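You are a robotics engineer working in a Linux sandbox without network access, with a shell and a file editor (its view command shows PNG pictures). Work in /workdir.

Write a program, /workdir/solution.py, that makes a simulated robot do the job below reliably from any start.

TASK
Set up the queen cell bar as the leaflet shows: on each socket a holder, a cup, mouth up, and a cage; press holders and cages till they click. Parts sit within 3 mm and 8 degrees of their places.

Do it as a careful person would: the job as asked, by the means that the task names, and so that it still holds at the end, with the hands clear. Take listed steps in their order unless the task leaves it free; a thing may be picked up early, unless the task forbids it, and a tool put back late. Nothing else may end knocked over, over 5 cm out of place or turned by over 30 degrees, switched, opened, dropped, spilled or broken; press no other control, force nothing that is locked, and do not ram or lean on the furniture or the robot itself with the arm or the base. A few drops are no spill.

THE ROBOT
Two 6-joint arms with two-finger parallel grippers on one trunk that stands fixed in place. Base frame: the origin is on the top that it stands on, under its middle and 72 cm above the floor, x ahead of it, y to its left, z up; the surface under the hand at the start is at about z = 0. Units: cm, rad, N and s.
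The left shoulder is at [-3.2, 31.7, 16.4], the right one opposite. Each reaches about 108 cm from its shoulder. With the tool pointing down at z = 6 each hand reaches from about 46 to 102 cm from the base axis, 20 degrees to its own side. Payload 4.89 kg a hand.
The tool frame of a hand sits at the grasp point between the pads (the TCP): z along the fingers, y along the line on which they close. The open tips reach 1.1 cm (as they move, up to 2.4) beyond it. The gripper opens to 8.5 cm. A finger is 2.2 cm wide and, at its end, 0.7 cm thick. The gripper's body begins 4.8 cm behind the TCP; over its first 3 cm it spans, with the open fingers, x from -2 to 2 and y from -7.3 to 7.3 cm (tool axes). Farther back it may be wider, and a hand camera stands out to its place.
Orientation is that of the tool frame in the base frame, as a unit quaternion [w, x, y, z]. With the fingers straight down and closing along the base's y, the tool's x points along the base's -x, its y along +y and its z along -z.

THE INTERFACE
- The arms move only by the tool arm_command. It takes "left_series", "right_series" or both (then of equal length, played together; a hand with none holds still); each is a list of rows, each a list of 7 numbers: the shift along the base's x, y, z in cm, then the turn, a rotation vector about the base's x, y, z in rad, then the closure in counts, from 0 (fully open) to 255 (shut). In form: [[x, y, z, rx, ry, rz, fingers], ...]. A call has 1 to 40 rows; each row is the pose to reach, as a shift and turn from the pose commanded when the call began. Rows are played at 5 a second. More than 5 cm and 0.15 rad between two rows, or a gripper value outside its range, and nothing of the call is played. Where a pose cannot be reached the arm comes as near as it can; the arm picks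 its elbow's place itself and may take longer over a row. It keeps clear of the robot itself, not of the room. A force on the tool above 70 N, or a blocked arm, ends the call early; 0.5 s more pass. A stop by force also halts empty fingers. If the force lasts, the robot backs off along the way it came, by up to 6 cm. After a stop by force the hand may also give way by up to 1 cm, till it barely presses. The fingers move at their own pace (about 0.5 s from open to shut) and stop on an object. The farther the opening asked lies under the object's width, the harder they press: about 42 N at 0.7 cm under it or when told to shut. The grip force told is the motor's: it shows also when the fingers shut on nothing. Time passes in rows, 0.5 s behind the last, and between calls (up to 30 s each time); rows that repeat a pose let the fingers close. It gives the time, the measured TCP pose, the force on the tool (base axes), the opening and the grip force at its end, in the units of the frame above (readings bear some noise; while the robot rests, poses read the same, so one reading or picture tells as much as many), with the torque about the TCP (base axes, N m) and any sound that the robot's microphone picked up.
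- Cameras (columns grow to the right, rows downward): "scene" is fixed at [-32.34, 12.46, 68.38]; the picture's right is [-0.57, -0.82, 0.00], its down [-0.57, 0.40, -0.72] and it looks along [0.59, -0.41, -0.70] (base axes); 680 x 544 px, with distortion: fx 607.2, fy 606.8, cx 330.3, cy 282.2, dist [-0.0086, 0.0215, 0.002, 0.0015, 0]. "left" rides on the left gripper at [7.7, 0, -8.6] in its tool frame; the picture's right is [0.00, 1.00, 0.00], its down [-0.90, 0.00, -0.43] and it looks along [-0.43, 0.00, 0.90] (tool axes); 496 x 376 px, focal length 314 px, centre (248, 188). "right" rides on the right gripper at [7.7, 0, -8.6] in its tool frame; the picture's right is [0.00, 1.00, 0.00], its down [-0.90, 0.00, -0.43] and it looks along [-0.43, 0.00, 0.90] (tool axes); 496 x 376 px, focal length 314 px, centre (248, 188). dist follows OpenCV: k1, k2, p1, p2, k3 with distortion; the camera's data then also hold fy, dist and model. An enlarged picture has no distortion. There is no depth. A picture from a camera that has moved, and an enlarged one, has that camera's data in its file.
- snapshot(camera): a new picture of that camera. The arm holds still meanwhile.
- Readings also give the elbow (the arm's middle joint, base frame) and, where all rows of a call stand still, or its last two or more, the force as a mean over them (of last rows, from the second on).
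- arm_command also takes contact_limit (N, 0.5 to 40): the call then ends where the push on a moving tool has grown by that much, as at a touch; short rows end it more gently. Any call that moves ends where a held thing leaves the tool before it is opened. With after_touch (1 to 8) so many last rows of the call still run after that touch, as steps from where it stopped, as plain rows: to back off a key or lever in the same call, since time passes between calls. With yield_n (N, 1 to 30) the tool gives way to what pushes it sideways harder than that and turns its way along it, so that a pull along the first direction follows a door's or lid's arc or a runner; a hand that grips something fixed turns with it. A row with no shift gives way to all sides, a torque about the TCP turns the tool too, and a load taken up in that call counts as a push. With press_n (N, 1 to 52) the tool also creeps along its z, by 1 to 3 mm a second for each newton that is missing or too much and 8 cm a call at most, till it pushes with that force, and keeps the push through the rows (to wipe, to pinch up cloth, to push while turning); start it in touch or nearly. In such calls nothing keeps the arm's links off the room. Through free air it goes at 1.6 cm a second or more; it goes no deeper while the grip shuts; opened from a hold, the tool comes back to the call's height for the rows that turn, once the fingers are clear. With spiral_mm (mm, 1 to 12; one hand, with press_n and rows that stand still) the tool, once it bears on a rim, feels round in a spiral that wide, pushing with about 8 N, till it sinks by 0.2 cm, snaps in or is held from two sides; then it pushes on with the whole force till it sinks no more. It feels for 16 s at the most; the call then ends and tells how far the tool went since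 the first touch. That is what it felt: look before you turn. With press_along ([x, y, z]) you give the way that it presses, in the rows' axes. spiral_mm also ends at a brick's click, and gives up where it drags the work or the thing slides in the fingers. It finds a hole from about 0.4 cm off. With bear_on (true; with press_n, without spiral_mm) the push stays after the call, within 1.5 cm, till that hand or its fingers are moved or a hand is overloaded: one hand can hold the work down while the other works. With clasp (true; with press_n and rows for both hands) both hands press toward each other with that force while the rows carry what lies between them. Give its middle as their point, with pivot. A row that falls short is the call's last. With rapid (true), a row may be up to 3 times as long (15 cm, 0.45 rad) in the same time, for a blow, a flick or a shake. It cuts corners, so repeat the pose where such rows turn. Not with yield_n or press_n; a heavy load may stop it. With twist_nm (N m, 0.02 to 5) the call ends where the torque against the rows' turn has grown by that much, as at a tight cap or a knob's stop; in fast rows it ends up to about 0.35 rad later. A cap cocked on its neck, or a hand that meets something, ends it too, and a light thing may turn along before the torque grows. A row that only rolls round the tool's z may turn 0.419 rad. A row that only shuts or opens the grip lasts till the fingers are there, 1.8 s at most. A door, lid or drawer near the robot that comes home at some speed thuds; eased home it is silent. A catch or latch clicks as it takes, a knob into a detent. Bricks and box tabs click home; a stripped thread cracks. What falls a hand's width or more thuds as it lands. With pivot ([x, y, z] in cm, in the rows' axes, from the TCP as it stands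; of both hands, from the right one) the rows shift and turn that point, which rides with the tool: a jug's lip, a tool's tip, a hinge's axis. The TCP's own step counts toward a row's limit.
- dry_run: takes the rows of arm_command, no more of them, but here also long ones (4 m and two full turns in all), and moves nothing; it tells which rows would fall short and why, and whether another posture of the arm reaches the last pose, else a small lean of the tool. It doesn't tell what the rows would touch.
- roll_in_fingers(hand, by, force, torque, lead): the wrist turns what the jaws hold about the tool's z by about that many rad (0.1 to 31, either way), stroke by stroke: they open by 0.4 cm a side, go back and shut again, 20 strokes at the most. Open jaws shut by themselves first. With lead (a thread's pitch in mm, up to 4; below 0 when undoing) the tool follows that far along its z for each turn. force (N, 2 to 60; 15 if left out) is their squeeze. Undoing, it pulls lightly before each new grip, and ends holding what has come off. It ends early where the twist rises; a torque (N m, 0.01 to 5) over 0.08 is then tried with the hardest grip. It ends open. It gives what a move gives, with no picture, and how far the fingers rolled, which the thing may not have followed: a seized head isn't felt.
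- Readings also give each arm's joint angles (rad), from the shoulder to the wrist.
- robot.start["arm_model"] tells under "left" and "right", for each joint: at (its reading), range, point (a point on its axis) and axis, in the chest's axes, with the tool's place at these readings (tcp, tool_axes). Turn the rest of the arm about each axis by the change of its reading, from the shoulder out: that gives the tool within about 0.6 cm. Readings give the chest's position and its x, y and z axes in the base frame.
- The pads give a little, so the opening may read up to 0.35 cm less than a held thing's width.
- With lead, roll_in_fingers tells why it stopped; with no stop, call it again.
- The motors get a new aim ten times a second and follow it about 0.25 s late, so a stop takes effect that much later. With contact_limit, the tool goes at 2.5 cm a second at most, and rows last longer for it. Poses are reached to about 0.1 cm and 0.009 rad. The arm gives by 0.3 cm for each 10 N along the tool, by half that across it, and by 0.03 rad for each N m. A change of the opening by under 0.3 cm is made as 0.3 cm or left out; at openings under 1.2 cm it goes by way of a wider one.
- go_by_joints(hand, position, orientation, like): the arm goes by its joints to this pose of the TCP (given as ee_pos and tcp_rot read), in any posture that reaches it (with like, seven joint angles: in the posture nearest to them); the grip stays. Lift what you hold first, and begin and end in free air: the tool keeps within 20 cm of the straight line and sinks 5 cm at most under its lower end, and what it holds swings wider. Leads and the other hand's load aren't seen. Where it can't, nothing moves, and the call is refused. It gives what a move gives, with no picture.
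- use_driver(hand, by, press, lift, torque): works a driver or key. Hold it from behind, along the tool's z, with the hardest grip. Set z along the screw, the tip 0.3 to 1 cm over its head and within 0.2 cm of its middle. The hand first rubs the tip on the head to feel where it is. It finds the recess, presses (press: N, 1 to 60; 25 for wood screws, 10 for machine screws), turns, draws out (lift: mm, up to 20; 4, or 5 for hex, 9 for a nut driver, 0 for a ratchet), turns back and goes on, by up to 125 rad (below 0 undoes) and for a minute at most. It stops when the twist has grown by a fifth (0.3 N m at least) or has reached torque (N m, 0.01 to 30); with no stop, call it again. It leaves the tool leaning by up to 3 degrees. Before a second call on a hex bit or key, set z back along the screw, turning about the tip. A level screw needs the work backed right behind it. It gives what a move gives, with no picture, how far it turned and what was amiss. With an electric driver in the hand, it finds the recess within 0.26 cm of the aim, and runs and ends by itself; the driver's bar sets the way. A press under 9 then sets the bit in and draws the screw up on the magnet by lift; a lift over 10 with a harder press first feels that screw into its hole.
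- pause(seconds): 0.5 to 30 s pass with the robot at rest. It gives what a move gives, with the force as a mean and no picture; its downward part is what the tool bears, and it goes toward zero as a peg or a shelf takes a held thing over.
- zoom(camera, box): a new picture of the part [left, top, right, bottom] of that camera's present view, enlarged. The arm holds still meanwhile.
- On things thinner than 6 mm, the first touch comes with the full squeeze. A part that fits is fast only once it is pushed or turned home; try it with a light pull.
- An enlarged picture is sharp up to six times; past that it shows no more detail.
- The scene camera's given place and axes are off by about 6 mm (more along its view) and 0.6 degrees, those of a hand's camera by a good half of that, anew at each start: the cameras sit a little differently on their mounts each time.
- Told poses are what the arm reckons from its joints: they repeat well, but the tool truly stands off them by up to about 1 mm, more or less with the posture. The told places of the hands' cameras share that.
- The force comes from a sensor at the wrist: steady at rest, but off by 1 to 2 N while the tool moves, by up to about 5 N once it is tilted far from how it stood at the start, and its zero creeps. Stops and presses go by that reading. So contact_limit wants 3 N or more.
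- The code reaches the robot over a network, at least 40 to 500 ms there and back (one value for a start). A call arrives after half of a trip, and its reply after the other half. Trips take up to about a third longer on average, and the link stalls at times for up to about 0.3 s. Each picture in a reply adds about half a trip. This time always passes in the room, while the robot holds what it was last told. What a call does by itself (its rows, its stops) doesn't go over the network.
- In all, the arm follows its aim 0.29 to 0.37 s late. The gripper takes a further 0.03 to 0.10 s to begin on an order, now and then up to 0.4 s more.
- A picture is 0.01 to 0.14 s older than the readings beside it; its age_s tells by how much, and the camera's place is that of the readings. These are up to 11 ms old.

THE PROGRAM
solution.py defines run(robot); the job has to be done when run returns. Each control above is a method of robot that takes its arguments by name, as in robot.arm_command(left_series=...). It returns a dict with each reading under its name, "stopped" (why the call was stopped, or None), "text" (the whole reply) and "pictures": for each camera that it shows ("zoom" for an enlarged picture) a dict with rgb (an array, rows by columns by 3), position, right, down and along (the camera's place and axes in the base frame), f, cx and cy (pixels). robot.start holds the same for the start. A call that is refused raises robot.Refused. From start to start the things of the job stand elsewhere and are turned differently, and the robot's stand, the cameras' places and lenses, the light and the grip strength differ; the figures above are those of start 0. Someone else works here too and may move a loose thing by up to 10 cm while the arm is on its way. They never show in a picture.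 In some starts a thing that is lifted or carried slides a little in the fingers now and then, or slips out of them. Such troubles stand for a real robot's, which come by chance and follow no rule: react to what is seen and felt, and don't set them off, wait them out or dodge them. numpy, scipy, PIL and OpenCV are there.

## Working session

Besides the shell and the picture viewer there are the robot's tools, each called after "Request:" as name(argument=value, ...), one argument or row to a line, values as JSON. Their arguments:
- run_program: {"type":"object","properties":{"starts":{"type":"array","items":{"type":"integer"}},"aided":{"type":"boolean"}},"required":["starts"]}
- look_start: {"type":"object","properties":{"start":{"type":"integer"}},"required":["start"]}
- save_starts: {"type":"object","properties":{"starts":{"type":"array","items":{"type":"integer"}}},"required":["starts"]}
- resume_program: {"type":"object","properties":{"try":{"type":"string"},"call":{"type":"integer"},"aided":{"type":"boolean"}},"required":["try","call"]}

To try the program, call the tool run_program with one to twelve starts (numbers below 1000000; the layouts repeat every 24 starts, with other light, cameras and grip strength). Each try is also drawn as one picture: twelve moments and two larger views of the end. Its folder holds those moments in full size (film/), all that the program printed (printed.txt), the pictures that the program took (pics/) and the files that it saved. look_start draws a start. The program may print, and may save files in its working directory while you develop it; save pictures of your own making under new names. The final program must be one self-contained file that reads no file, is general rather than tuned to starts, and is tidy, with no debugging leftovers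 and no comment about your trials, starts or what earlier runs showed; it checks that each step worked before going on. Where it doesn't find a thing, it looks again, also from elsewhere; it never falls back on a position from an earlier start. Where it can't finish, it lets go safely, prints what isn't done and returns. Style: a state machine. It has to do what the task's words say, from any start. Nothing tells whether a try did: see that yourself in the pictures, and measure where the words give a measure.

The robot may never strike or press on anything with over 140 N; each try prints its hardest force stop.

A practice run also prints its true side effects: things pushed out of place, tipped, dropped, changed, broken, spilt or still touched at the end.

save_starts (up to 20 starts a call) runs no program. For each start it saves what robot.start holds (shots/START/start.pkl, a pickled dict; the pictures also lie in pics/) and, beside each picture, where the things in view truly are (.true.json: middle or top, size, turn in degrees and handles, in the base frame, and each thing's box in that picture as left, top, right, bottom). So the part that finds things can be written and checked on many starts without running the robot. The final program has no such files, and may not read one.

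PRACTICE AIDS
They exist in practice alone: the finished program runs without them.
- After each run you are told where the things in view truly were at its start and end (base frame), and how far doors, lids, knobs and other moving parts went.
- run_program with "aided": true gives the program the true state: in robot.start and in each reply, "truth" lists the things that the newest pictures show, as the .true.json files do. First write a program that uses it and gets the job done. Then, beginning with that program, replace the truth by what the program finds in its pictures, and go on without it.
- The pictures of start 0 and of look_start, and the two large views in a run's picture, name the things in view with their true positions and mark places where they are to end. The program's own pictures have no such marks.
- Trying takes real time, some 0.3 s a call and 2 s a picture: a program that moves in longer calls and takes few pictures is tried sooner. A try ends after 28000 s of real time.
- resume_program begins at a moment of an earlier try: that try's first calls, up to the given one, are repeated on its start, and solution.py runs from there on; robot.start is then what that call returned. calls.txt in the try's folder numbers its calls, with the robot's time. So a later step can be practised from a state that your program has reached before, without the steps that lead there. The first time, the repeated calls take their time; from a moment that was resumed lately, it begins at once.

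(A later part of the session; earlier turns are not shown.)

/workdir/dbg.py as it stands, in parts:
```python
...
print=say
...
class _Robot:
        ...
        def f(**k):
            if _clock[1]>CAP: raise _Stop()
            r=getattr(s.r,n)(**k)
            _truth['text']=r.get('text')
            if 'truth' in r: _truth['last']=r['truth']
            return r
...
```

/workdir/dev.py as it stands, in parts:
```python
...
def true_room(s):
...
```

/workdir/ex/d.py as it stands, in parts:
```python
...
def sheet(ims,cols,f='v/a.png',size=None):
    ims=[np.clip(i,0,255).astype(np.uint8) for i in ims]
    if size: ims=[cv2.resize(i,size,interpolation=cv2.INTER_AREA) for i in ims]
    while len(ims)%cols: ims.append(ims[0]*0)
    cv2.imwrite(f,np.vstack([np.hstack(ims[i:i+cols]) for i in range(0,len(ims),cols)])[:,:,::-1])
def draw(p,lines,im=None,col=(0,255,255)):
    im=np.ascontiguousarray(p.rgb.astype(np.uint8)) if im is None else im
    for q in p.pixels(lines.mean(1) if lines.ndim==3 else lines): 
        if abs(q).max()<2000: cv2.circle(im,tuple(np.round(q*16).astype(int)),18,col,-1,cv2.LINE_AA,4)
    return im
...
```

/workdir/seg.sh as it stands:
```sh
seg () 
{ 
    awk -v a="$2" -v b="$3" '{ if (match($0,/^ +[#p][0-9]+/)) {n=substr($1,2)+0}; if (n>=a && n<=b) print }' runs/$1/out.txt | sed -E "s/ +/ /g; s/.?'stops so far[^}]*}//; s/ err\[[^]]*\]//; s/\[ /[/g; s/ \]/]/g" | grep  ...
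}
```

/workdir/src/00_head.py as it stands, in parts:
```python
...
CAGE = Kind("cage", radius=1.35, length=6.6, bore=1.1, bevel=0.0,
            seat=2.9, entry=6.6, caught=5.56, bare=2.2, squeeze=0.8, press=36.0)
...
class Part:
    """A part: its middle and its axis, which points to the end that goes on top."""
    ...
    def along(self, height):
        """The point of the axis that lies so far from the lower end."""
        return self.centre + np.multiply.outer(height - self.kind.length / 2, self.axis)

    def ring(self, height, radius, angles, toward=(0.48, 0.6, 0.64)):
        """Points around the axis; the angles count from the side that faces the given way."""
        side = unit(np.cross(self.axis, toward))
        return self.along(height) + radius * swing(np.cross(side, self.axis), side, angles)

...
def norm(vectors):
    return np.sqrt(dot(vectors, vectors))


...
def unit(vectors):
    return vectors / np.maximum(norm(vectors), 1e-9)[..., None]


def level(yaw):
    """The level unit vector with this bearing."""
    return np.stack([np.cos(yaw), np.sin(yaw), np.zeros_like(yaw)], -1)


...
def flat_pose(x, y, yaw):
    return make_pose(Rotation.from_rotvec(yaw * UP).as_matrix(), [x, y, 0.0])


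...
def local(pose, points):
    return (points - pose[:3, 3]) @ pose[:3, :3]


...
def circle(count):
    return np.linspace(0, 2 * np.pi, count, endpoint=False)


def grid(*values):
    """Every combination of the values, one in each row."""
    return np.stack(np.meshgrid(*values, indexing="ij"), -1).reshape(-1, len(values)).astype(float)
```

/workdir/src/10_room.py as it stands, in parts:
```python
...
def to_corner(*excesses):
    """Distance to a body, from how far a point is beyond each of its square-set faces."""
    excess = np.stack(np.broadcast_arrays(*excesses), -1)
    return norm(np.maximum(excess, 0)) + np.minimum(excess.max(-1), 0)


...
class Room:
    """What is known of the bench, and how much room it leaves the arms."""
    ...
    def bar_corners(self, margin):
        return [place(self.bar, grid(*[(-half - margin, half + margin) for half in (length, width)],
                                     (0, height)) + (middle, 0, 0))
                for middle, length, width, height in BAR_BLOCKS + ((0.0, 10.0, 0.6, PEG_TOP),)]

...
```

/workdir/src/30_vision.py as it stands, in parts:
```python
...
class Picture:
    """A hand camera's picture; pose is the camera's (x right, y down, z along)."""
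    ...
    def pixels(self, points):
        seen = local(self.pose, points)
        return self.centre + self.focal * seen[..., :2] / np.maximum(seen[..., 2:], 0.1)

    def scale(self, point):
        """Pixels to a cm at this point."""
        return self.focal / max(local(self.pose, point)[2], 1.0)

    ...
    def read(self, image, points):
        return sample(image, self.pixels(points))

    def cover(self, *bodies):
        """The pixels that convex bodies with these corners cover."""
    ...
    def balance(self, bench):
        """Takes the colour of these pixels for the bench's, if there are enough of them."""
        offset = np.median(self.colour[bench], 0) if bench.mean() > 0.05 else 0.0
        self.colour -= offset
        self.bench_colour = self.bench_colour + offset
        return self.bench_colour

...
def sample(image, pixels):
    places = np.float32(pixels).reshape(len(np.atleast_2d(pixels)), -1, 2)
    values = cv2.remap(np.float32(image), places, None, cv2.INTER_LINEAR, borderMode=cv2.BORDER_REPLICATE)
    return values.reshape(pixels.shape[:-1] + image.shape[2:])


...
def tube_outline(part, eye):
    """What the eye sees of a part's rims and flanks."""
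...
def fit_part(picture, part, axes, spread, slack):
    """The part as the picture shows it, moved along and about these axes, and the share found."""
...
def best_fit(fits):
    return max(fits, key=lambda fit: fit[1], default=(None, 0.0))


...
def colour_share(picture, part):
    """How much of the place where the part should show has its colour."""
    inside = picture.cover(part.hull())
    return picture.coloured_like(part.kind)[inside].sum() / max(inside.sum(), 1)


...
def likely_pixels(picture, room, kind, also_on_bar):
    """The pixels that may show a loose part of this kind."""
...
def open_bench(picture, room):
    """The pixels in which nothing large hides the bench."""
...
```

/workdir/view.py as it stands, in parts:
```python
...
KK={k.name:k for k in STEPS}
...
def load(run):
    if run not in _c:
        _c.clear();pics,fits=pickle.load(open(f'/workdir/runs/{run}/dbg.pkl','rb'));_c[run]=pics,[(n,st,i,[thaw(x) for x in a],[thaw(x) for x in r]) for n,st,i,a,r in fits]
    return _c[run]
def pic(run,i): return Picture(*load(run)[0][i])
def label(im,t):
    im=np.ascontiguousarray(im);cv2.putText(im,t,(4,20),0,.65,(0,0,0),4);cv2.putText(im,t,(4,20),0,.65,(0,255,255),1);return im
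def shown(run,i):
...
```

View /workdir/v/a.png

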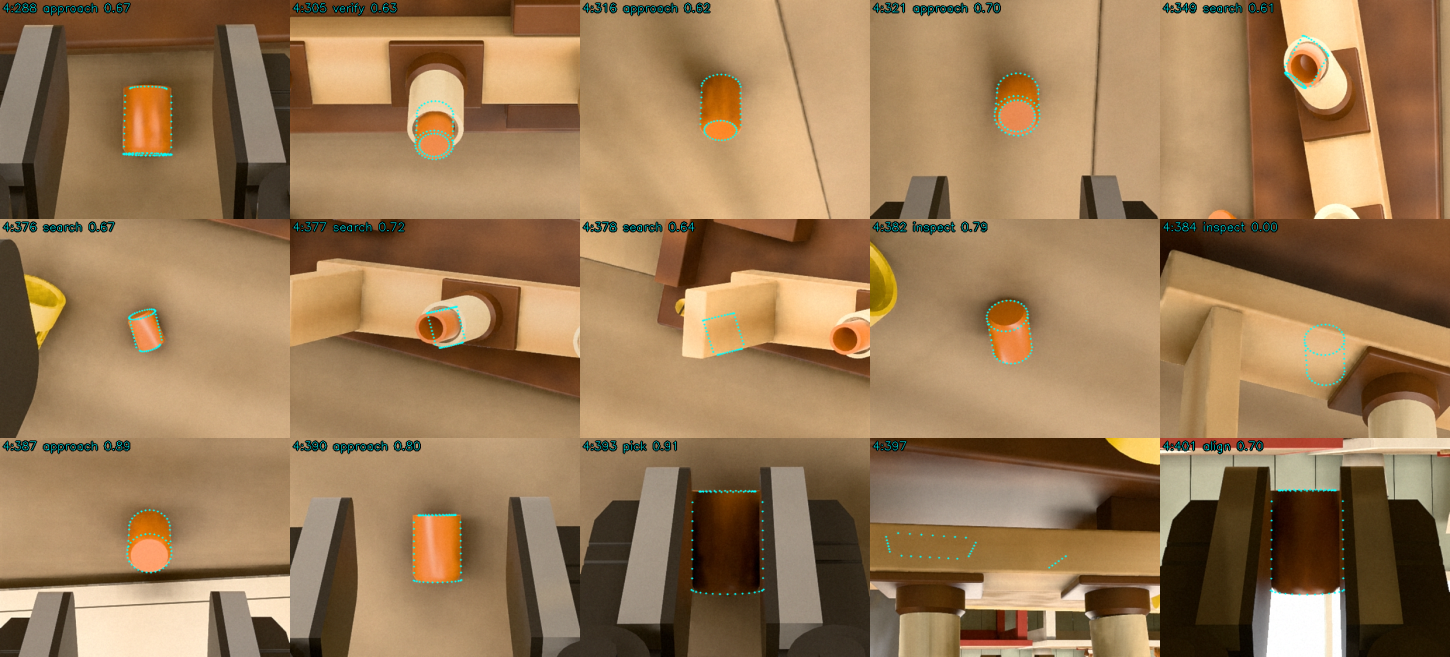

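```bash
cd /workdir && export OMP_NUM_THREADS=1; . ./seg.sh; seg 015_start4 306 347 150 | grep '^ #' | cut -c1-70; sed -n '334,342p' runs/015_start4/calls.txt | cut -c1-200; ls runs/015_start4/pics | sed -n '200,204p'; python3 view.py 5 290 015_start4 315 318 323 326 330 341 342 343 344 346
```

```text
 #306 r n6 at[35.04 -26.99 12.14] F[0.6 0.1 -0.7] w2.2/0 
 #307 r n11 at[35.1 -26.99 7.05] F[0.5 -0.1 -0.3] w2.2/0 
 #308 r n1 at[35.17 -26.99 7.22] F[3.5 0.9 2.4] w1.27/18 low[33.61 -28
 #309 r n4 at[34.91 -27. 11.98] F[0.1 -0.5 -1.9] w1.15/18 low[33.37 -2
 #310 r n13 at[47.4 -24.63 7.75] F[0. -0.8 -0.5] w1.15/17 low[48.5 -26
 #311 r n15 at[47.4 -24.62 2.63] F[0.2 -1.1 0.] w1.15/17 low[48.5 -26.
 #312 r n1 at[47.4 -24.62 2.63] F[0. -0.9 -0.3] w2.67/0 low[48.5 -26.5
 #313 r n4 at[47.35 -24.62 7.61] F[0.2 -1. -1.1] w2.67/0 
 #314 r n4 at[48.16 -25.93 8.32] F[-0.7 -0.4 -0.6] w2.67/0 
 #317 r n9 at[48.24 -26.32 8.16] F[-0.6 0.5 -0.7] w2.67/0 
 #322 r n9 at[47.84 -25.64 8.3] F[-0.1 -1.1 -0.3] w2.67/0 
 #325 r n9 at[48.17 -26.36 8.12] F[-0.6 0.1 -0.6] w2.67/0 
 #329 r n9 at[47.82 -25.63 8.34] F[-0.5 -1. -0.6] w2.67/0 
 #332 r n11 at[47.87 -25.68 3.24] F[-0.6 -1. -0.4] w2.67/0 
 #333 r n1 at[47.87 -25.68 3.25] F[-0.3 -1. 0.2] w1.15/18 low[48.23 -2
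 #334 r n4 at[47.84 -25.75 8.33] F[-0.2 -1.1 -0.5] w1.15/17 low[48.18 
 #335 r n29 at[47.58 -21.55 33.32] F[-0.3 -1.1 0.] w1.15/18 low[48.72 
 #336 r n13 at[47.15 -24.35 7.48] F[-0.2 -1.5 -0.2] w1.15/17 low[47.97
 #337 r n15 at[47.22 -24.33 2.6] F[-0.1 -1.3 0.] w1.15/18 low[48.04 -2
 #338 r n1 at[47.21 -24.33 2.58] F[-0.3 -1.4 -0.2] w2.67/0 low[48.03 -
 #339 r n4 at[47.16 -24.32 7.53] F[0. -1.8 -1.1] w2.67/0 
 #340 r n26 at[63.04 -40.97 15.81] F[-0.5 0.3 -0.2] w2.67/0 
 #341 r n8 at[49.33 -28.05 7.39] F[-0.2 -1.4 -1.1] w2.67/0 
 #345 r n10 at[51.37 -29.85 38.49] F[-0.1 0.1 -0.5] w8.53/0 
334 609.1 s arm_command
335 616.7 s arm_command
336 620.2 s arm_command
337 624.2 s arm_command
338 625.5 s arm_command
339 627.3 s arm_command
340 634.2 s arm_command
341 636.7 s arm_command
342 636.9 s snapshot
109_zoom.png
1101_zoom.json
1101_zoom.png
1103_zoom.json
1103_zoom.png
```

View /workdir/v/a.png

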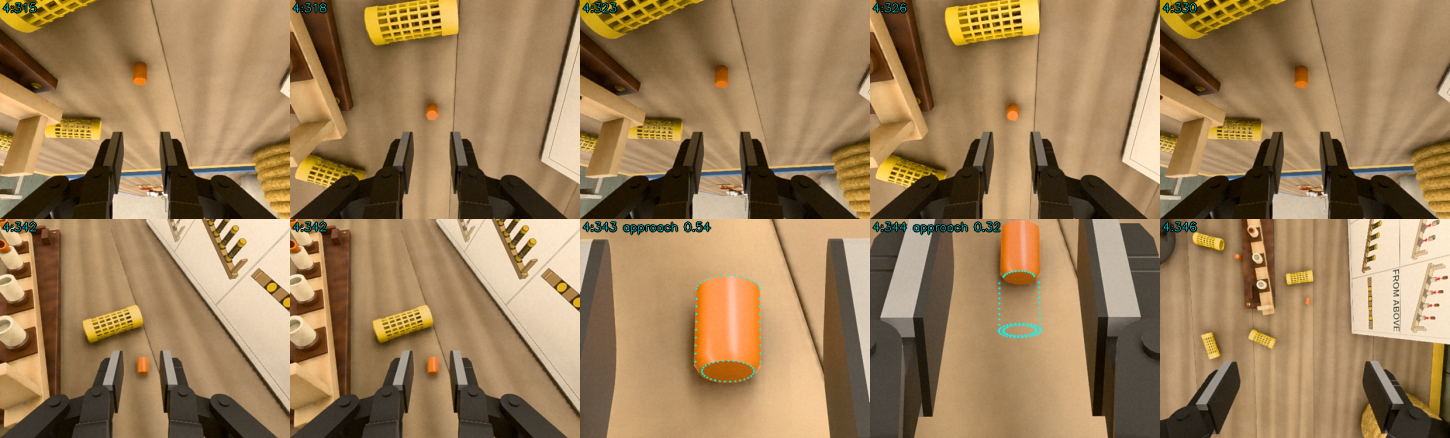

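```bash
cd /workdir && export OMP_NUM_THREADS=1; cat > ex/ov.py <<'E'
exec(open('/workdir/view.py').read().split("if __name")[0])
def bar_at(run,i): return [f for f in load(run)[1] if f[0]=='bar' and f[2]<=i][-1][4][0]
def boxes(run,i):
    p=pic(run,i);im=np.ascontiguousarray(load(run)[0][i][0]['rgb']).copy();r=Room([]);r.bar=bar_at(run,i)
    for c in r.bar_corners(0)[:-1]:
        for a in range(8):
            for b in (1,2,4):
                if not a&b:
                    q=np.linspace(c[a],c[a|b],40);q=q[local(p.pose,q)[:,2]>1]
                    if len(q)>1: cv2.polylines(im,[np.int32(np.clip(p.pixels(q),-1e4,1e4))],False,(0,255,255))
    return label(im,str(i))
if __name__=='__main__':
    ims=[];cols=int(sys.argv[1]);w=int(sys.argv[2])
    for a in sys.argv[3:]:
        if '_' in a: run=a
        else: ims.append(boxes(run,min(load(run)[0],key=lambda k:abs(k-int(a)))))
    sheet(ims,cols,size=(w,w*376//496))
E
python3 ex/ov.py 3 440 015_start4 304 315 326 342 346 353; . ./seg.sh;  seg 015_start4 280 410 | grep " bar "
```

```text
 p295 bar True [27.28 -22.15] -45.04
 p304 bar True [27.22 -22.25] -45.00
 p397 bar False [27.22 -22.25] -45.00
 p399 bar True [27.11 -22.95] -45.02
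 p407 bar True [26.92 -23.79] -45.10
 p410 bar False [26.92 -23.79] -45.10
```

View /workdir/v/a.png

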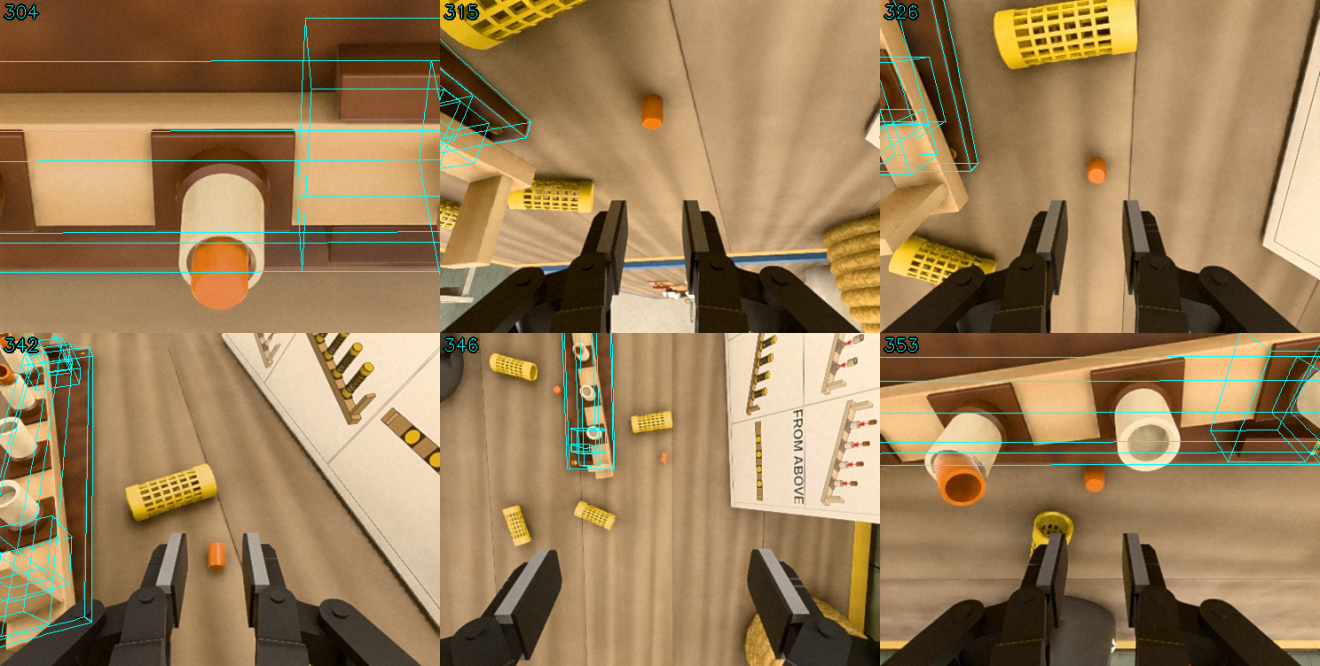

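```bash
cd /workdir && export OMP_NUM_THREADS=1; . ./seg.sh; seg 015_start7 30 112 150 | grep -v "TRUE\|fit_held\| bar \|fit_part" | cut -c1-110 | awk '!/^ #/ || /stopped/' | grep -v "^PICK\|^ALIGN\|^RELE\|^VERI\|^RECO"| head -50; grep -n "^SEARCH" runs/015_start7/out.txt | cut -c1-60
```

```text
 p30 find_part holder [3.6 14.96 1.] [0. 0. 1.] found 0.96
APPROACH t=48 #30 [0, 0, 0, 0] loose 12 left holder[42.02 20.13 1.] [0. 0. 1.] tilt 0 cost 0.9 sock 0 fails 0
 p33 fit_resting holder [42.14 20.03 1.] [0. 0. 1.] found 0.79 d[0.12 -0.09 0.] 0.0deg
 p33 with_ends_told [0. 0. 1.] True
DROP [28.54 9.22 8.36]
 #38 l n6 at[28.54 9.22 8.36] F[-0.1 0. 0.7] w0.97/0 low[28.56 9.21 5.45] {'stopped': 'DROP'}
SEARCH t=83 #47 [0, 0, 0, 0] loose 11 
 p50 find_part holder [31.69 9.45 2.1] [0.99 -0.13 0.] found 0.73
INSPECT t=88 #50 [0, 0, 0, 0] loose 12 
 p52 fit_resting holder [31.52 9.55 2.1] [0.99 -0.13 0.] found 0.59 d[-0.17 0.09 0.] 0.2deg
 p52 with_ends_told [0.99 -0.13 0.] False
INSPECT t=94 #52 [0, 0, 0, 0] loose 12 
 p54 fit_resting holder [31.56 9.56 2.1] [0.99 -0.13 0.] found 0.76 d[0.04 0.01 0.] 0.0deg
 p54 with_ends_told [0.99 -0.13 0.] False
INSPECT t=97 #54 [0, 0, 0, 0] loose 12 
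 p56 fit_resting holder [31.51 9.55 2.1] [0.99 -0.13 0.] found 0.85 d[-0.04 -0.01 0.] 0.0deg
 p56 with_ends_told [0.99 -0.13 0.] True
APPROACH t=99 #56 [0, 0, 0, 0] loose 12 left holder[18.23 15.01 1.] [0. 0. 1.] tilt 0 cost 0.6 sock 1 fails 0
 p59 find_part cup [18.69 5.19 0.8] [0. 0. 1.] found 0.00
 p60 fit_resting holder [18.36 14.9 1.] [0. 0. 1.] found 0.77 d[0.13 -0.11 0.] 0.0deg
 p60 with_ends_told [0. 0. 1.] True
DROP [28.49 2.9 8.45]
 #65 l n6 at[28.49 2.9 8.45] F[-0.3 0.3 0.4] w1.01/0 low[28.52 2.89 5.47] {'stopped': 'DROP'}
SEARCH t=130 #74 [0, 0, 0, 0] loose 11 
 p77 find_part holder [21.13 5.65 0.9] [-0.97 0.23 0.] found 0.93
INSPECT t=135 #77 [0, 0, 0, 0] loose 12 
 p79 fit_resting holder [21.04 5.76 0.9] [-0.97 0.23 0.] found 0.76 d[-0.09 0.1 0.] 0.4deg
 p79 with_ends_told [-0.97 0.23 0.] False
INSPECT t=141 #79 [0, 0, 0, 0] loose 12 
 p81 fit_resting holder [21.01 5.8 0.9] [-0.97 0.23 0.] found 0.83 d[-0.03 0.04 0.] 0.1deg
 p81 with_ends_told [-0.97 0.23 0.] False
INSPECT t=143 #81 [0, 0, 0, 0] loose 12 
 p83 fit_resting holder [21.01 5.84 0.9] [-0.97 0.23 0.] found 0.84 d[0. 0.03 0.] 0.1deg
 p83 with_ends_told [0.97 -0.23 -0.] True
APPROACH t=146 #83 [0, 0, 0, 0] loose 12 left holder[3.6 14.96 1.] [0. 0. 1.] tilt -9 cost 1.4 sock 2 fails 0
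 p86 fit_resting holder [3.67 14.79 1.] [0. 0. 1.] found 0.80 d[0.07 -0.17 0.] 0.0deg
 p86 with_ends_told [0. 0. 1.] True
DROP [28.28 -3.11 8.57]
 #91 l n11 at[28.28 -3.11 8.57] F[-0.1 0. 0.5] w1.77/25 low[28.46 -3.11 5.5] {'stopped': 'DROP'}
PUT_DOWN t=168 #91 [0, 0, 0, 0] loose 11 
LET_GO t=176 #93 [0, 0, 0, 0] loose 11 
 #94 l n15 at[40.72 -0.03 4.08] F[0.4 -0.2 1.9] w1.77/25 low[40.55 -0.03 1.01] {'stopped': 'touch'}
APPROACH t=183 #96 [0, 0, 0, 0] loose 12 left holder[10.07 -1.74 1.] [0. 0. 1.] tilt -27 cost 2.3 sock 0 fails
 p99 find_part cup [12.26 -9.64 0.8] [0. 0. 1.] found 0.00
 p100 fit_resting holder [10.27 -1.77 1.] [0. 0. 1.] found 0.95 d[0.2 -0.03 0.] 0.0deg
 p100 with_ends_told [0. 0. 1.] True
INSERT t=201 #108 [0, 0, 0, 0] loose 11 
 #109 l n9 at[28.99 8.98 7.55] F[0. -0.2 2.1] w1.77/29 low[28.58 8.95 4.33] {'stopped': 'touch'}
11:SEARCH t=23 #12 [0, 0, 0, 0] loose 0 
61:SEARCH t=83 #47 [0, 0, 0, 0] loose 11 
110:SEARCH t=130 #74 [0, 0, 0, 0] loose 11 
285:SEARCH t=322 #184 [1, 1, 1, 0] loose 9 
414:SEARCH t=668 #349 [1, 1, 1, 0] loose 9 
524:SEARCH t=1020 #505 [1, 1, 1, 0] loose 9 
629:SEARCH t=1353 #638 [1, 1, 1, 0] loose 8 
763:SEARCH t=1746 #809 [1, 1, 1, 0] loose 8 
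890:SEARCH t=2103 #964 [1, 1, 2, 0] loose 7 
1040:SEARCH t=2488 #1131 [2, 1, 2, 0] loose 6 
1171:SEARCH t=2864 #1299 [2, 1, 2, 0] loose 5 
```

```bash
cd /workdir && export OMP_NUM_THREADS=1; cat > ex/wh.py <<'E'
exec(open('/workdir/ex/ov.py').read().split("if __name__=")[0])
ims=[]
for spec in sys.argv[1:]:
    run,k,xyz,a,b=spec.split(':');pt=np.array(eval(xyz),float);kind=KK[k];n=0;row=[]
    pics,fits=load(run);room=true_room(int(run.split('start')[1]))
    for i in sorted(pics):
        if not int(a)<=i<=int(b) or len(row)>=6: continue
        p=pic(run,i);q=p.pixels(pt)
        if not ((q>5)&(q<p.size-5)).all(): continue
        if p.focal>400: row.append(cv2.resize(shown(run,i),(240,182),interpolation=cv2.INTER_AREA));continue
        room.bar=bar_at(run,i);bench=open_bench(p,room);p.balance(bench&~p.cover(*room.bar_corners(.3)))
        m=likely_pixels(p,room,kind,True);im=pics[i][0]['rgb']
        cr=lambda x:cv2.resize(cv2.getRectSubPix(np.uint8(x),(80,61),tuple(map(float,np.round(q)))),(240,182),interpolation=cv2.INTER_NEAREST)
        im=cr(im);cv2.drawContours(im,cv2.findContours(cr(m),cv2.RETR_LIST,cv2.CHAIN_APPROX_NONE)[0],-1,(0,255,255))
        row.append(label(im,f'{run[9:]}:{i} b{int(p.read(bench,pt[None])[0])}'))
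    ims+=row+[np.zeros((182,240,3))]*(6-len(row))
sheet(ims,6)
E
python3 ex/wh.py 015_start7:cup:30.6,.7,1.8:809:1100 015_start7:cup:31.1,6.7,2:809:1100 015_start22:cup:23.8,-22.3,1.8:800:1200 015_start10:holder:24.5,12.6,3.6:247:600 015_start10:holder:15.9,42.9,.9:47:600 015_start7:cage:-8.6,-19.5,1.3:1131:1300
```

```text
(no output)
```

View /workdir/v/a.png

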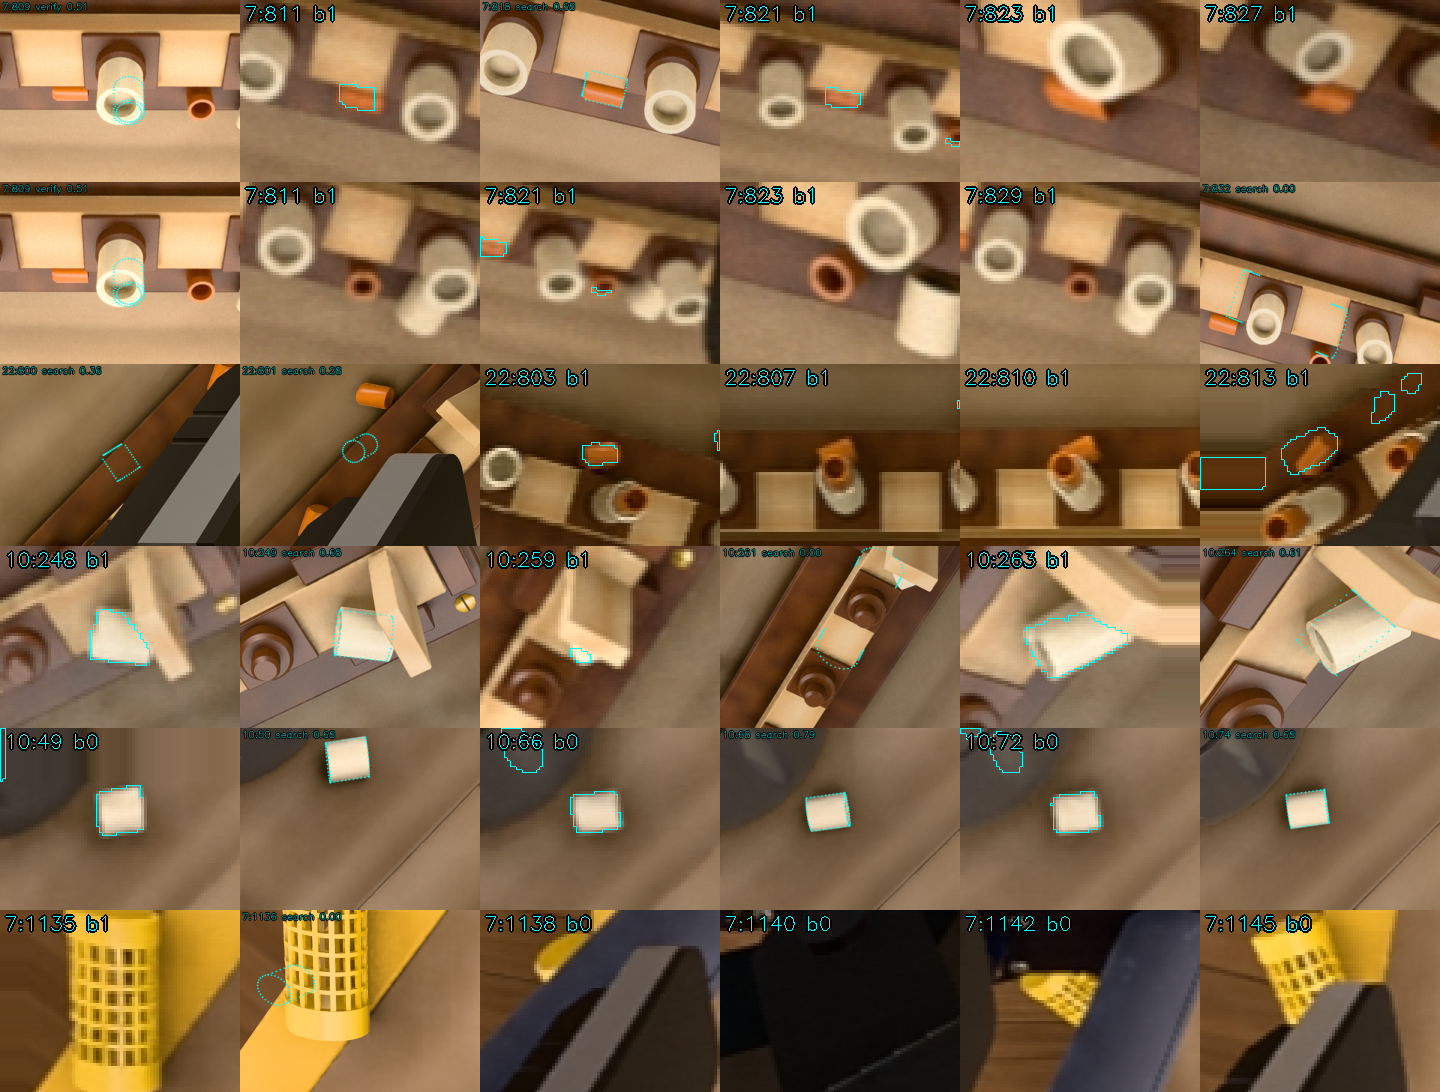

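```bash
cd /workdir && export OMP_NUM_THREADS=1; rm /tmp/good.pkl; cat > ex/k1.py <<'E'
exec(open('/workdir/view.py').read().split("if __name")[0])
D=[]
for run in sorted(sum([glob.glob(f'runs/{p}_*/dbg.pkl') for p in sys.argv[1:]],[])):
    run=run.split('/')[1];pics,fits=load(run)
    for n,st,i,a,r in fits:
        if run=='015_start4' and i>310 and to_corner(*(abs(local(flat_pose(27.2,-22.3,-np.pi/4),r[0].centre))[:2]-(22,14)))<0 if n in('fit_resting','find_part') else 0: continue
        if n in('fit_resting','find_part') and r[1]>.4 and r[0].kind is not CAGE:
            q=r[0];D.append((run,i,st,pics[i],q.kind.name,q.centre,q.axis,r[1]))
pickle.dump(D,open('/tmp/cand.pkl','wb'));print(len(D))
E
python3 ex/k1.py 013 014 015
cat > ex/k2.py <<'E'
exec(open('/workdir/view.py').read().split("if __name")[0])
D=pickle.load(open('/tmp/cand.pkl','rb'))
def stands_out(picture,part):
    ways=level(circle(48))[:,:2];mid=picture.pixels(part.centre)
    hull=picture.pixels(part.hull())-mid
    reach=((hull@ways.T).max(0)/np.maximum(ways@ways.T,1e-6)).min(1)
    d=0.1*picture.scale(part.centre)
    a,b=(sample(picture.colour,mid+(reach+s*d)[:,None]*ways) for s in(-1,1))
    return norm((a-b)*(2,1.5,1))
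R=[]
for run,i,st,pd,k,c,ax,f in D:
    p=Picture(*pd);q=Part(KK[k],c,ax);s=stands_out(p,q);R.append((f,np.percentile(s,25),colour_share(p,q),q.lying,k=='cup',(s>.15).mean()))
R=np.array(R,float);np.save('/tmp/R.npy',R)
for k in(0,1):
  for l in(0,1):
    m=(R[:,4]==k)&(R[:,3]==l);print('cup' if k else 'holder','lying' if l else 'standing');print(np.histogram2d(R[m,0],R[m,5],[[.4,.5,.6,.7,.8,1.01],[0,.5,.6,.7,.8,.85,.9,.95,1.01]])[0].astype(int))
E
python3 ex/k2.py
```

```text
Traceback (most recent call last):
  File "/workdir/ex/k1.py", line 4, in <module>
    run=run.split('/')[1];pics,fits=load(run)
                                    ~~~~^^^^^
  File "<string>", line 7, in load
EOFError: Ran out of input
Traceback (most recent call last):
  File "/workdir/ex/k2.py", line 2, in <module>
    D=pickle.load(open('/tmp/cand.pkl','rb'))
                  ~~~~^^^^^^^^^^^^^^^^^^^^^^
FileNotFoundError: [Errno 2] No such file or directory: '/tmp/cand.pkl'
```

```bash
cd /workdir && export OMP_NUM_THREADS=1; ls -la runs/015*/dbg.pkl; tail -3 runs/015_start21/printed.txt; rm runs/015_start21/dbg.pkl; python3 ex/k1.py 013 014 015; python3 ex/k2.py
```

```text
-rw-r--r-- 1 agent agent 439190600 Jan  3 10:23 runs/015_start10/dbg.pkl
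-rw-r--r-- 1 agent agent 467312195 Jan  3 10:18 runs/015_start12/dbg.pkl
-rw-r--r-- 1 agent agent 372227137 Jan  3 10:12 runs/015_start21/dbg.pkl
-rw-r--r-- 1 agent agent 408315359 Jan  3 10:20 runs/015_start22/dbg.pkl
-rw-r--r-- 1 agent agent 416799717 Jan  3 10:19 runs/015_start4/dbg.pkl
-rw-r--r-- 1 agent agent 390318985 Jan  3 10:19 runs/015_start7/dbg.pkl
990
holder standing
[[  5   1   1   1   0   0   0   0]
 [  1   1   0   0   0   0   0   3]
 [  0   0   0   0   0   0   0  17]
 [  0   0   0   0   0   0   1  13]
 [  0   0   1   1   0   1   5 162]]
holder lying
[[52 14  3  3  1  0  0  0]
 [34 22 20  1  1  1  0  0]
 [44 28 35  1  1  0  0  7]
 [ 5 13  3  1  0  1  0 19]
 [ 3  0  0  1  0  1  3 51]]
cup standing
[[  1   0   1   3   0   1   0   0]
 [  0   2   0   1   0   2   0   1]
 [  0   0   0   0   0   0   1   1]
 [  0   0   0   0   0   0   0  18]
 [  0   0   0   0   0   1   1 185]]
cup lying
[[37  5  9  4  2  2  2  3]
 [ 7  9  3 10  3  2  2  6]
 [ 5  3  4  8  1  1  0 16]
 [ 0  0  1  2  2  2  2 19]
 [ 0  0  0  0  0  0  0 16]]
```

```bash
cd /workdir && export OMP_NUM_THREADS=1; cat > ex/k3.py <<'E'
exec(open('/workdir/view.py').read().split("if __name")[0])
D=pickle.load(open('/tmp/cand.pkl','rb'));R=np.load('/tmp/R.npy');f,s=R[:,0],R[:,5]
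I=np.nonzero(eval(sys.argv[1]))[0];I=I[np.argsort(s[I])];ims=[];print(len(I))
for j in I[:60]:
    run,i,st,pd,k,c,ax,_=D[j];p=Picture(*pd);q=Part(KK[k],c,ax);im=np.ascontiguousarray(pd[0]['rgb']).copy();draw(p,tube_outline(q,p.eye),im)
    w=int(p.scale(c)*q.kind.length*2.2);im=cv2.resize(cv2.getRectSubPix(im,(w,w),tuple(map(float,p.pixels(c)))),(140,140),interpolation=cv2.INTER_AREA)
    cv2.putText(im,f'{k[0]}{j} {f[j]:.2f} {s[j]:.2f}',(2,12),0,.42,(255,255,255),1);ims.append(im)
sheet(ims,10)
E
python3 ex/k3.py "(s>.8)&((s<.93)|(f<.6))|(f>.8)&(s<.8)"
```

```text
57
```

View /workdir/v/a.png

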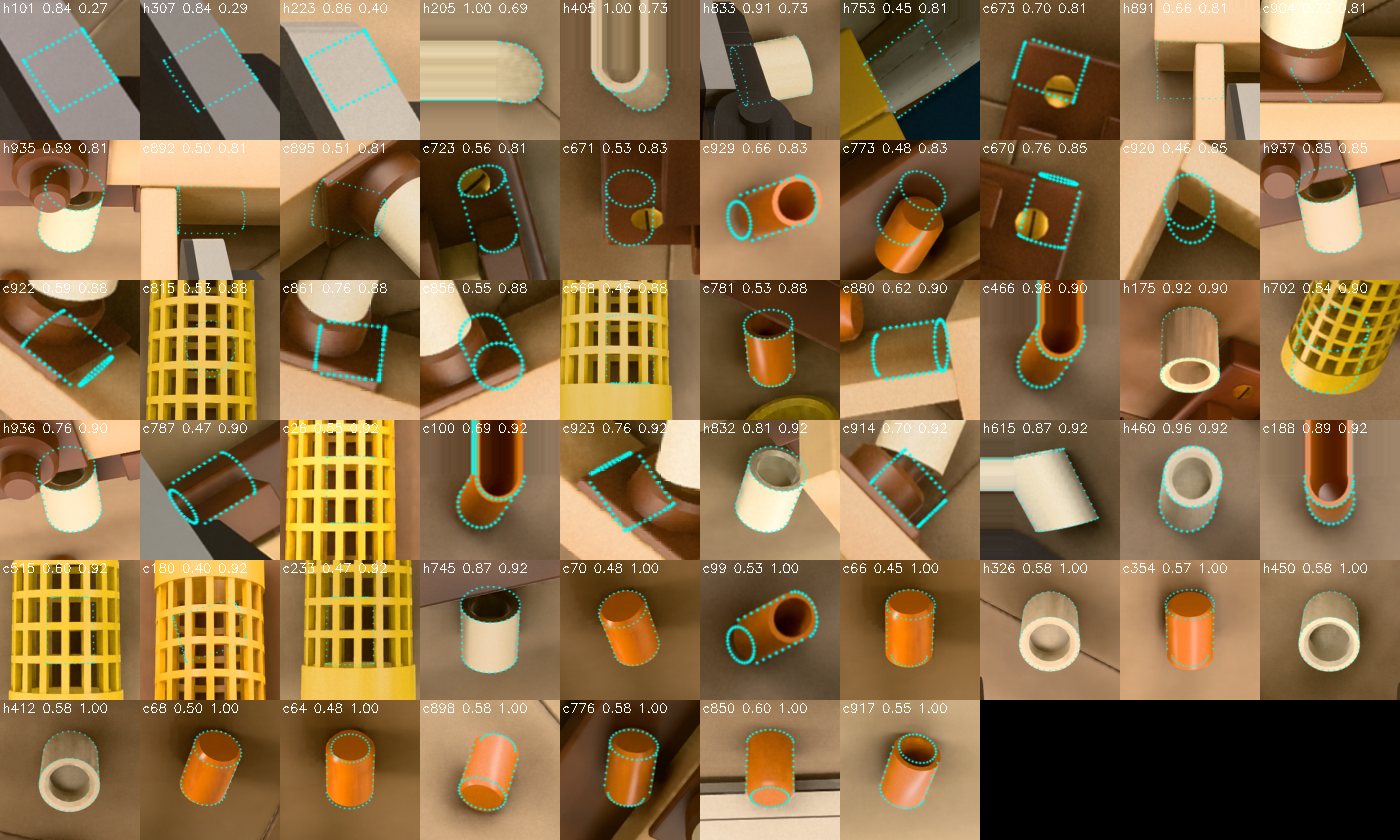

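```bash
cd /workdir && export OMP_NUM_THREADS=1; cat > ex/k4.py <<'E'
exec(open('/workdir/view.py').read().split("if __name")[0])
D=pickle.load(open('/tmp/cand.pkl','rb'));R=np.load('/tmp/R.npy');f,s=R[:,0],R[:,5]
C={};E=[]
for j,(run,i,st,pd,k,c,ax,_) in enumerate(D):
    real=s[j]>.95 and f[j]>.44
    if not real and not(.6<s[j]<.93 and .55<f[j]<.78): continue
    p=Picture(*pd);q=Part(KK[k],c,ax);col=p.colour[p.cover(q.hull(-.05))]
    C.setdefault((k,real),[]).append([*np.median(col,0),np.percentile(col@(1,1,1),70),np.percentile(col@(0,1,.5),70),R[j,2]])
    if real and k=='cup':
        fits=[fit_part(p,replace(q,axis=q.axis*g*np.sign((p.eye-c)@ax)),np.eye(3),(1,1,0,0,0,.3*q.lying),.1) for g in(1,-1)]
        b=best_fit(fits)[0];t=replace(b,axis=b.axis*np.sign((p.eye-c)@b.axis));cs=unit(p.eye-t.along(1.6))@t.axis
        if cs<.4: continue
        L=np.log(p.rgb[...,0]+10);radii,angles=grid(np.linspace(.08,.37,6),circle(36)).T
        sh=p.read(L,t.ring(1.6,radii[:,None],angles));rim=p.read(L,t.ring(1.6,.54,circle(36)))
        E.append((sh.std(),np.median(rim-sh[-36:]),np.median(rim)-np.median(sh),fits[0][1],fits[1][1],q.lying,cs,j))
for k,v in C.items(): print(k,len(v));print(np.percentile(v,[0,3,50,97,100],0).T)
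E=np.array(E,float);np.set_printoptions(precision=3)
print(np.percentile(E[(E[:,5]==0)&(E[:,1]>.25)],[0,3,50],0));m=(E[:,5]==1)|(E[:,1]<.25);print(E[m][np.argsort(E[m,1])])
E
python3 ex/k4.py | sed -E 's/ +/ /g'
```

```text
('holder', np.True_) 272
[[-0.24 -0.15 -0.09 -0.07 -0.06]
 [-1.13 -0.25 -0.09 -0.02 0.02]
 [-0.08 0.15 0.44 0.8 0.98]
 [-0.59 0.1 0.36 0.51 0.65]
 [-0.79 0.06 0.17 0.27 0.38]
 [ 0.5 0.59 0.87 0.99 1. ]]
('cup', np.True_) 265
[[ 0.12 0.28 0.38 0.48 0.53]
 [-0.1 0.24 0.9 1.45 1.7 ]
 [-0.96 -0.68 -0.26 0.27 0.41]
 [ 0.16 0.52 1.31 1.99 2.46]
 [ 0.04 0.34 1.04 1.58 1.96]
 [ 0.45 0.6 0.93 0.99 1. ]]
('cup', np.False_) 32
[[-0.04 0.02 0.27 0.38 0.42]
 [-0.04 0.11 0.45 0.93 1.13]
 [-1.08 -1.06 -0.49 0.13 0.19]
 [-0.18 -0.02 0.27 1.13 1.43]
 [ 0.01 0.07 0.29 0.96 1.15]
 [ 0.13 0.13 0.6 0.95 1. ]]
('holder', np.False_) 51
[[-0.19 -0.17 -0.15 0.03 0.05]
 [-0.42 -0.29 -0.24 0.07 0.12]
 [-0.31 -0.12 0.37 0.59 0.78]
 [-0.47 -0.35 -0.02 0.4 0.61]
 [-0.36 -0.21 -0.05 0.21 0.29]
 [ 0.12 0.15 0.77 1. 1. ]]
[[ 0.058 0.414 0.509 0.625 0.736 0. 0.678 3. ]
 [ 0.072 0.517 0.627 0.849 0.768 0. 0.769 21.06 ]
 [ 0.175 0.754 0.927 0.98 0.887 0. 0.903 429.5 ]]
[[ 0.029 -0.174 -0.17 0.567 0.617 1. 0.599 776. ]
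 [ 0.019 -0.125 -0.123 0.55 0.617 1. 0.618 898. ]
 [ 0.024 -0.115 -0.128 0.617 0.742 1. 0.58 901. ]
 [ 0.003 -0.082 -0.083 0.889 0.426 0. 0.873 849. ]
 [ 0.005 -0.08 -0.078 0.84 0.64 0. 0.972 848. ]
 [ 0.017 -0.059 -0.054 0.55 0.567 1. 0.611 354. ]
 [ 0.118 -0.057 -0.184 0.733 0.667 1. 0.65 136. ]
 [ 0.008 -0.019 -0.029 0.661 0.629 0. 0.516 850. ]
 [ 0.047 -0.002 -0.009 0.793 0.603 1. 0.712 843. ]
 [ 0.036 -0.002 -0.024 0.741 0.638 1. 0.713 696. ]
 [ 0.052 0.003 0.053 0.603 0.621 1. 0.743 960. ]
 [ 0.073 0.011 0.168 0.617 0.617 1. 0.608 915. ]
 [ 0.089 0.018 0.17 0.533 0.533 1. 0.61 66. ]
 [ 0.018 0.019 0.022 0.6 0.683 1. 0.635 897. ]
 [ 0.14 0.029 0.019 0.683 0.633 1. 0.606 910. ]
 [ 0.047 0.058 0.058 0.707 0.603 1. 0.716 358. ]
 [ 0.166 0.062 0.246 0.7 0.65 1. 0.586 783. ]
 [ 0.053 0.073 0.152 0.586 0.569 1. 0.717 70. ]
 [ 0.03 0.078 0.078 0.672 0.534 1. 0.741 350. ]
 [ 0.19 0.1 -0.076 0.613 0.565 1. 0.539 99. ]
 [ 0.04 0.141 0.141 0.586 0.552 1. 0.739 64. ]
 [ 0.055 0.165 0.236 0.638 0.586 1. 0.71 68. ]
 [ 0.151 0.194 0.2 0.948 0.672 1. 0.735 974. ]
 [ 0.151 0.272 0.413 0.914 0.81 1. 0.739 890. ]
 [ 0.175 0.277 0.419 0.75 0.617 1. 0.603 663. ]
 [ 0.324 0.368 0.591 0.966 0.569 1. 0.704 917. ]
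 [ 0.165 0.385 0.414 0.948 0.655 1. 0.742 899. ]
 [ 0.193 0.395 0.517 0.879 0.534 1. 0.74 348. ]
 [ 0.148 0.423 0.553 0.733 0.7 1. 0.642 72. ]
 [ 0.123 0.48 0.568 0.69 0.672 1. 0.737 58. ]
 [ 0.169 0.493 0.548 0.914 0.621 1. 0.731 428. ]]
```

```bash
cd /workdir && export OMP_NUM_THREADS=1; cat > ex/k5.py <<'E'
exec(open('/workdir/view.py').read().split("if __name")[0])
D=pickle.load(open('/tmp/cand.pkl','rb'));ims=[];W=int(sys.argv[2])
for j in map(int,sys.argv[3:]):
    run,i,st,pd,k,c,ax,_=D[j];p=Picture(*pd);q=Part(KK[k],c,ax);im=np.ascontiguousarray(pd[0]['rgb']).copy()
    w=int(p.scale(c)*q.kind.length*1.5);im=cv2.resize(cv2.getRectSubPix(im,(w,w),tuple(map(float,p.pixels(c)))),(W,W),interpolation=cv2.INTER_CUBIC)
    cv2.putText(im,f'{j}',(2,12),0,.45,(255,255,255),1);ims.append(im)
sheet(ims,int(sys.argv[1]))
E
python3 ex/k5.py 9 160 776 898 901 849 848 354 136 850 843 696 960 915 66 897 910 358 783 70 350 99 64 68 974 890 663 917 72
```

```text
(no output)
```

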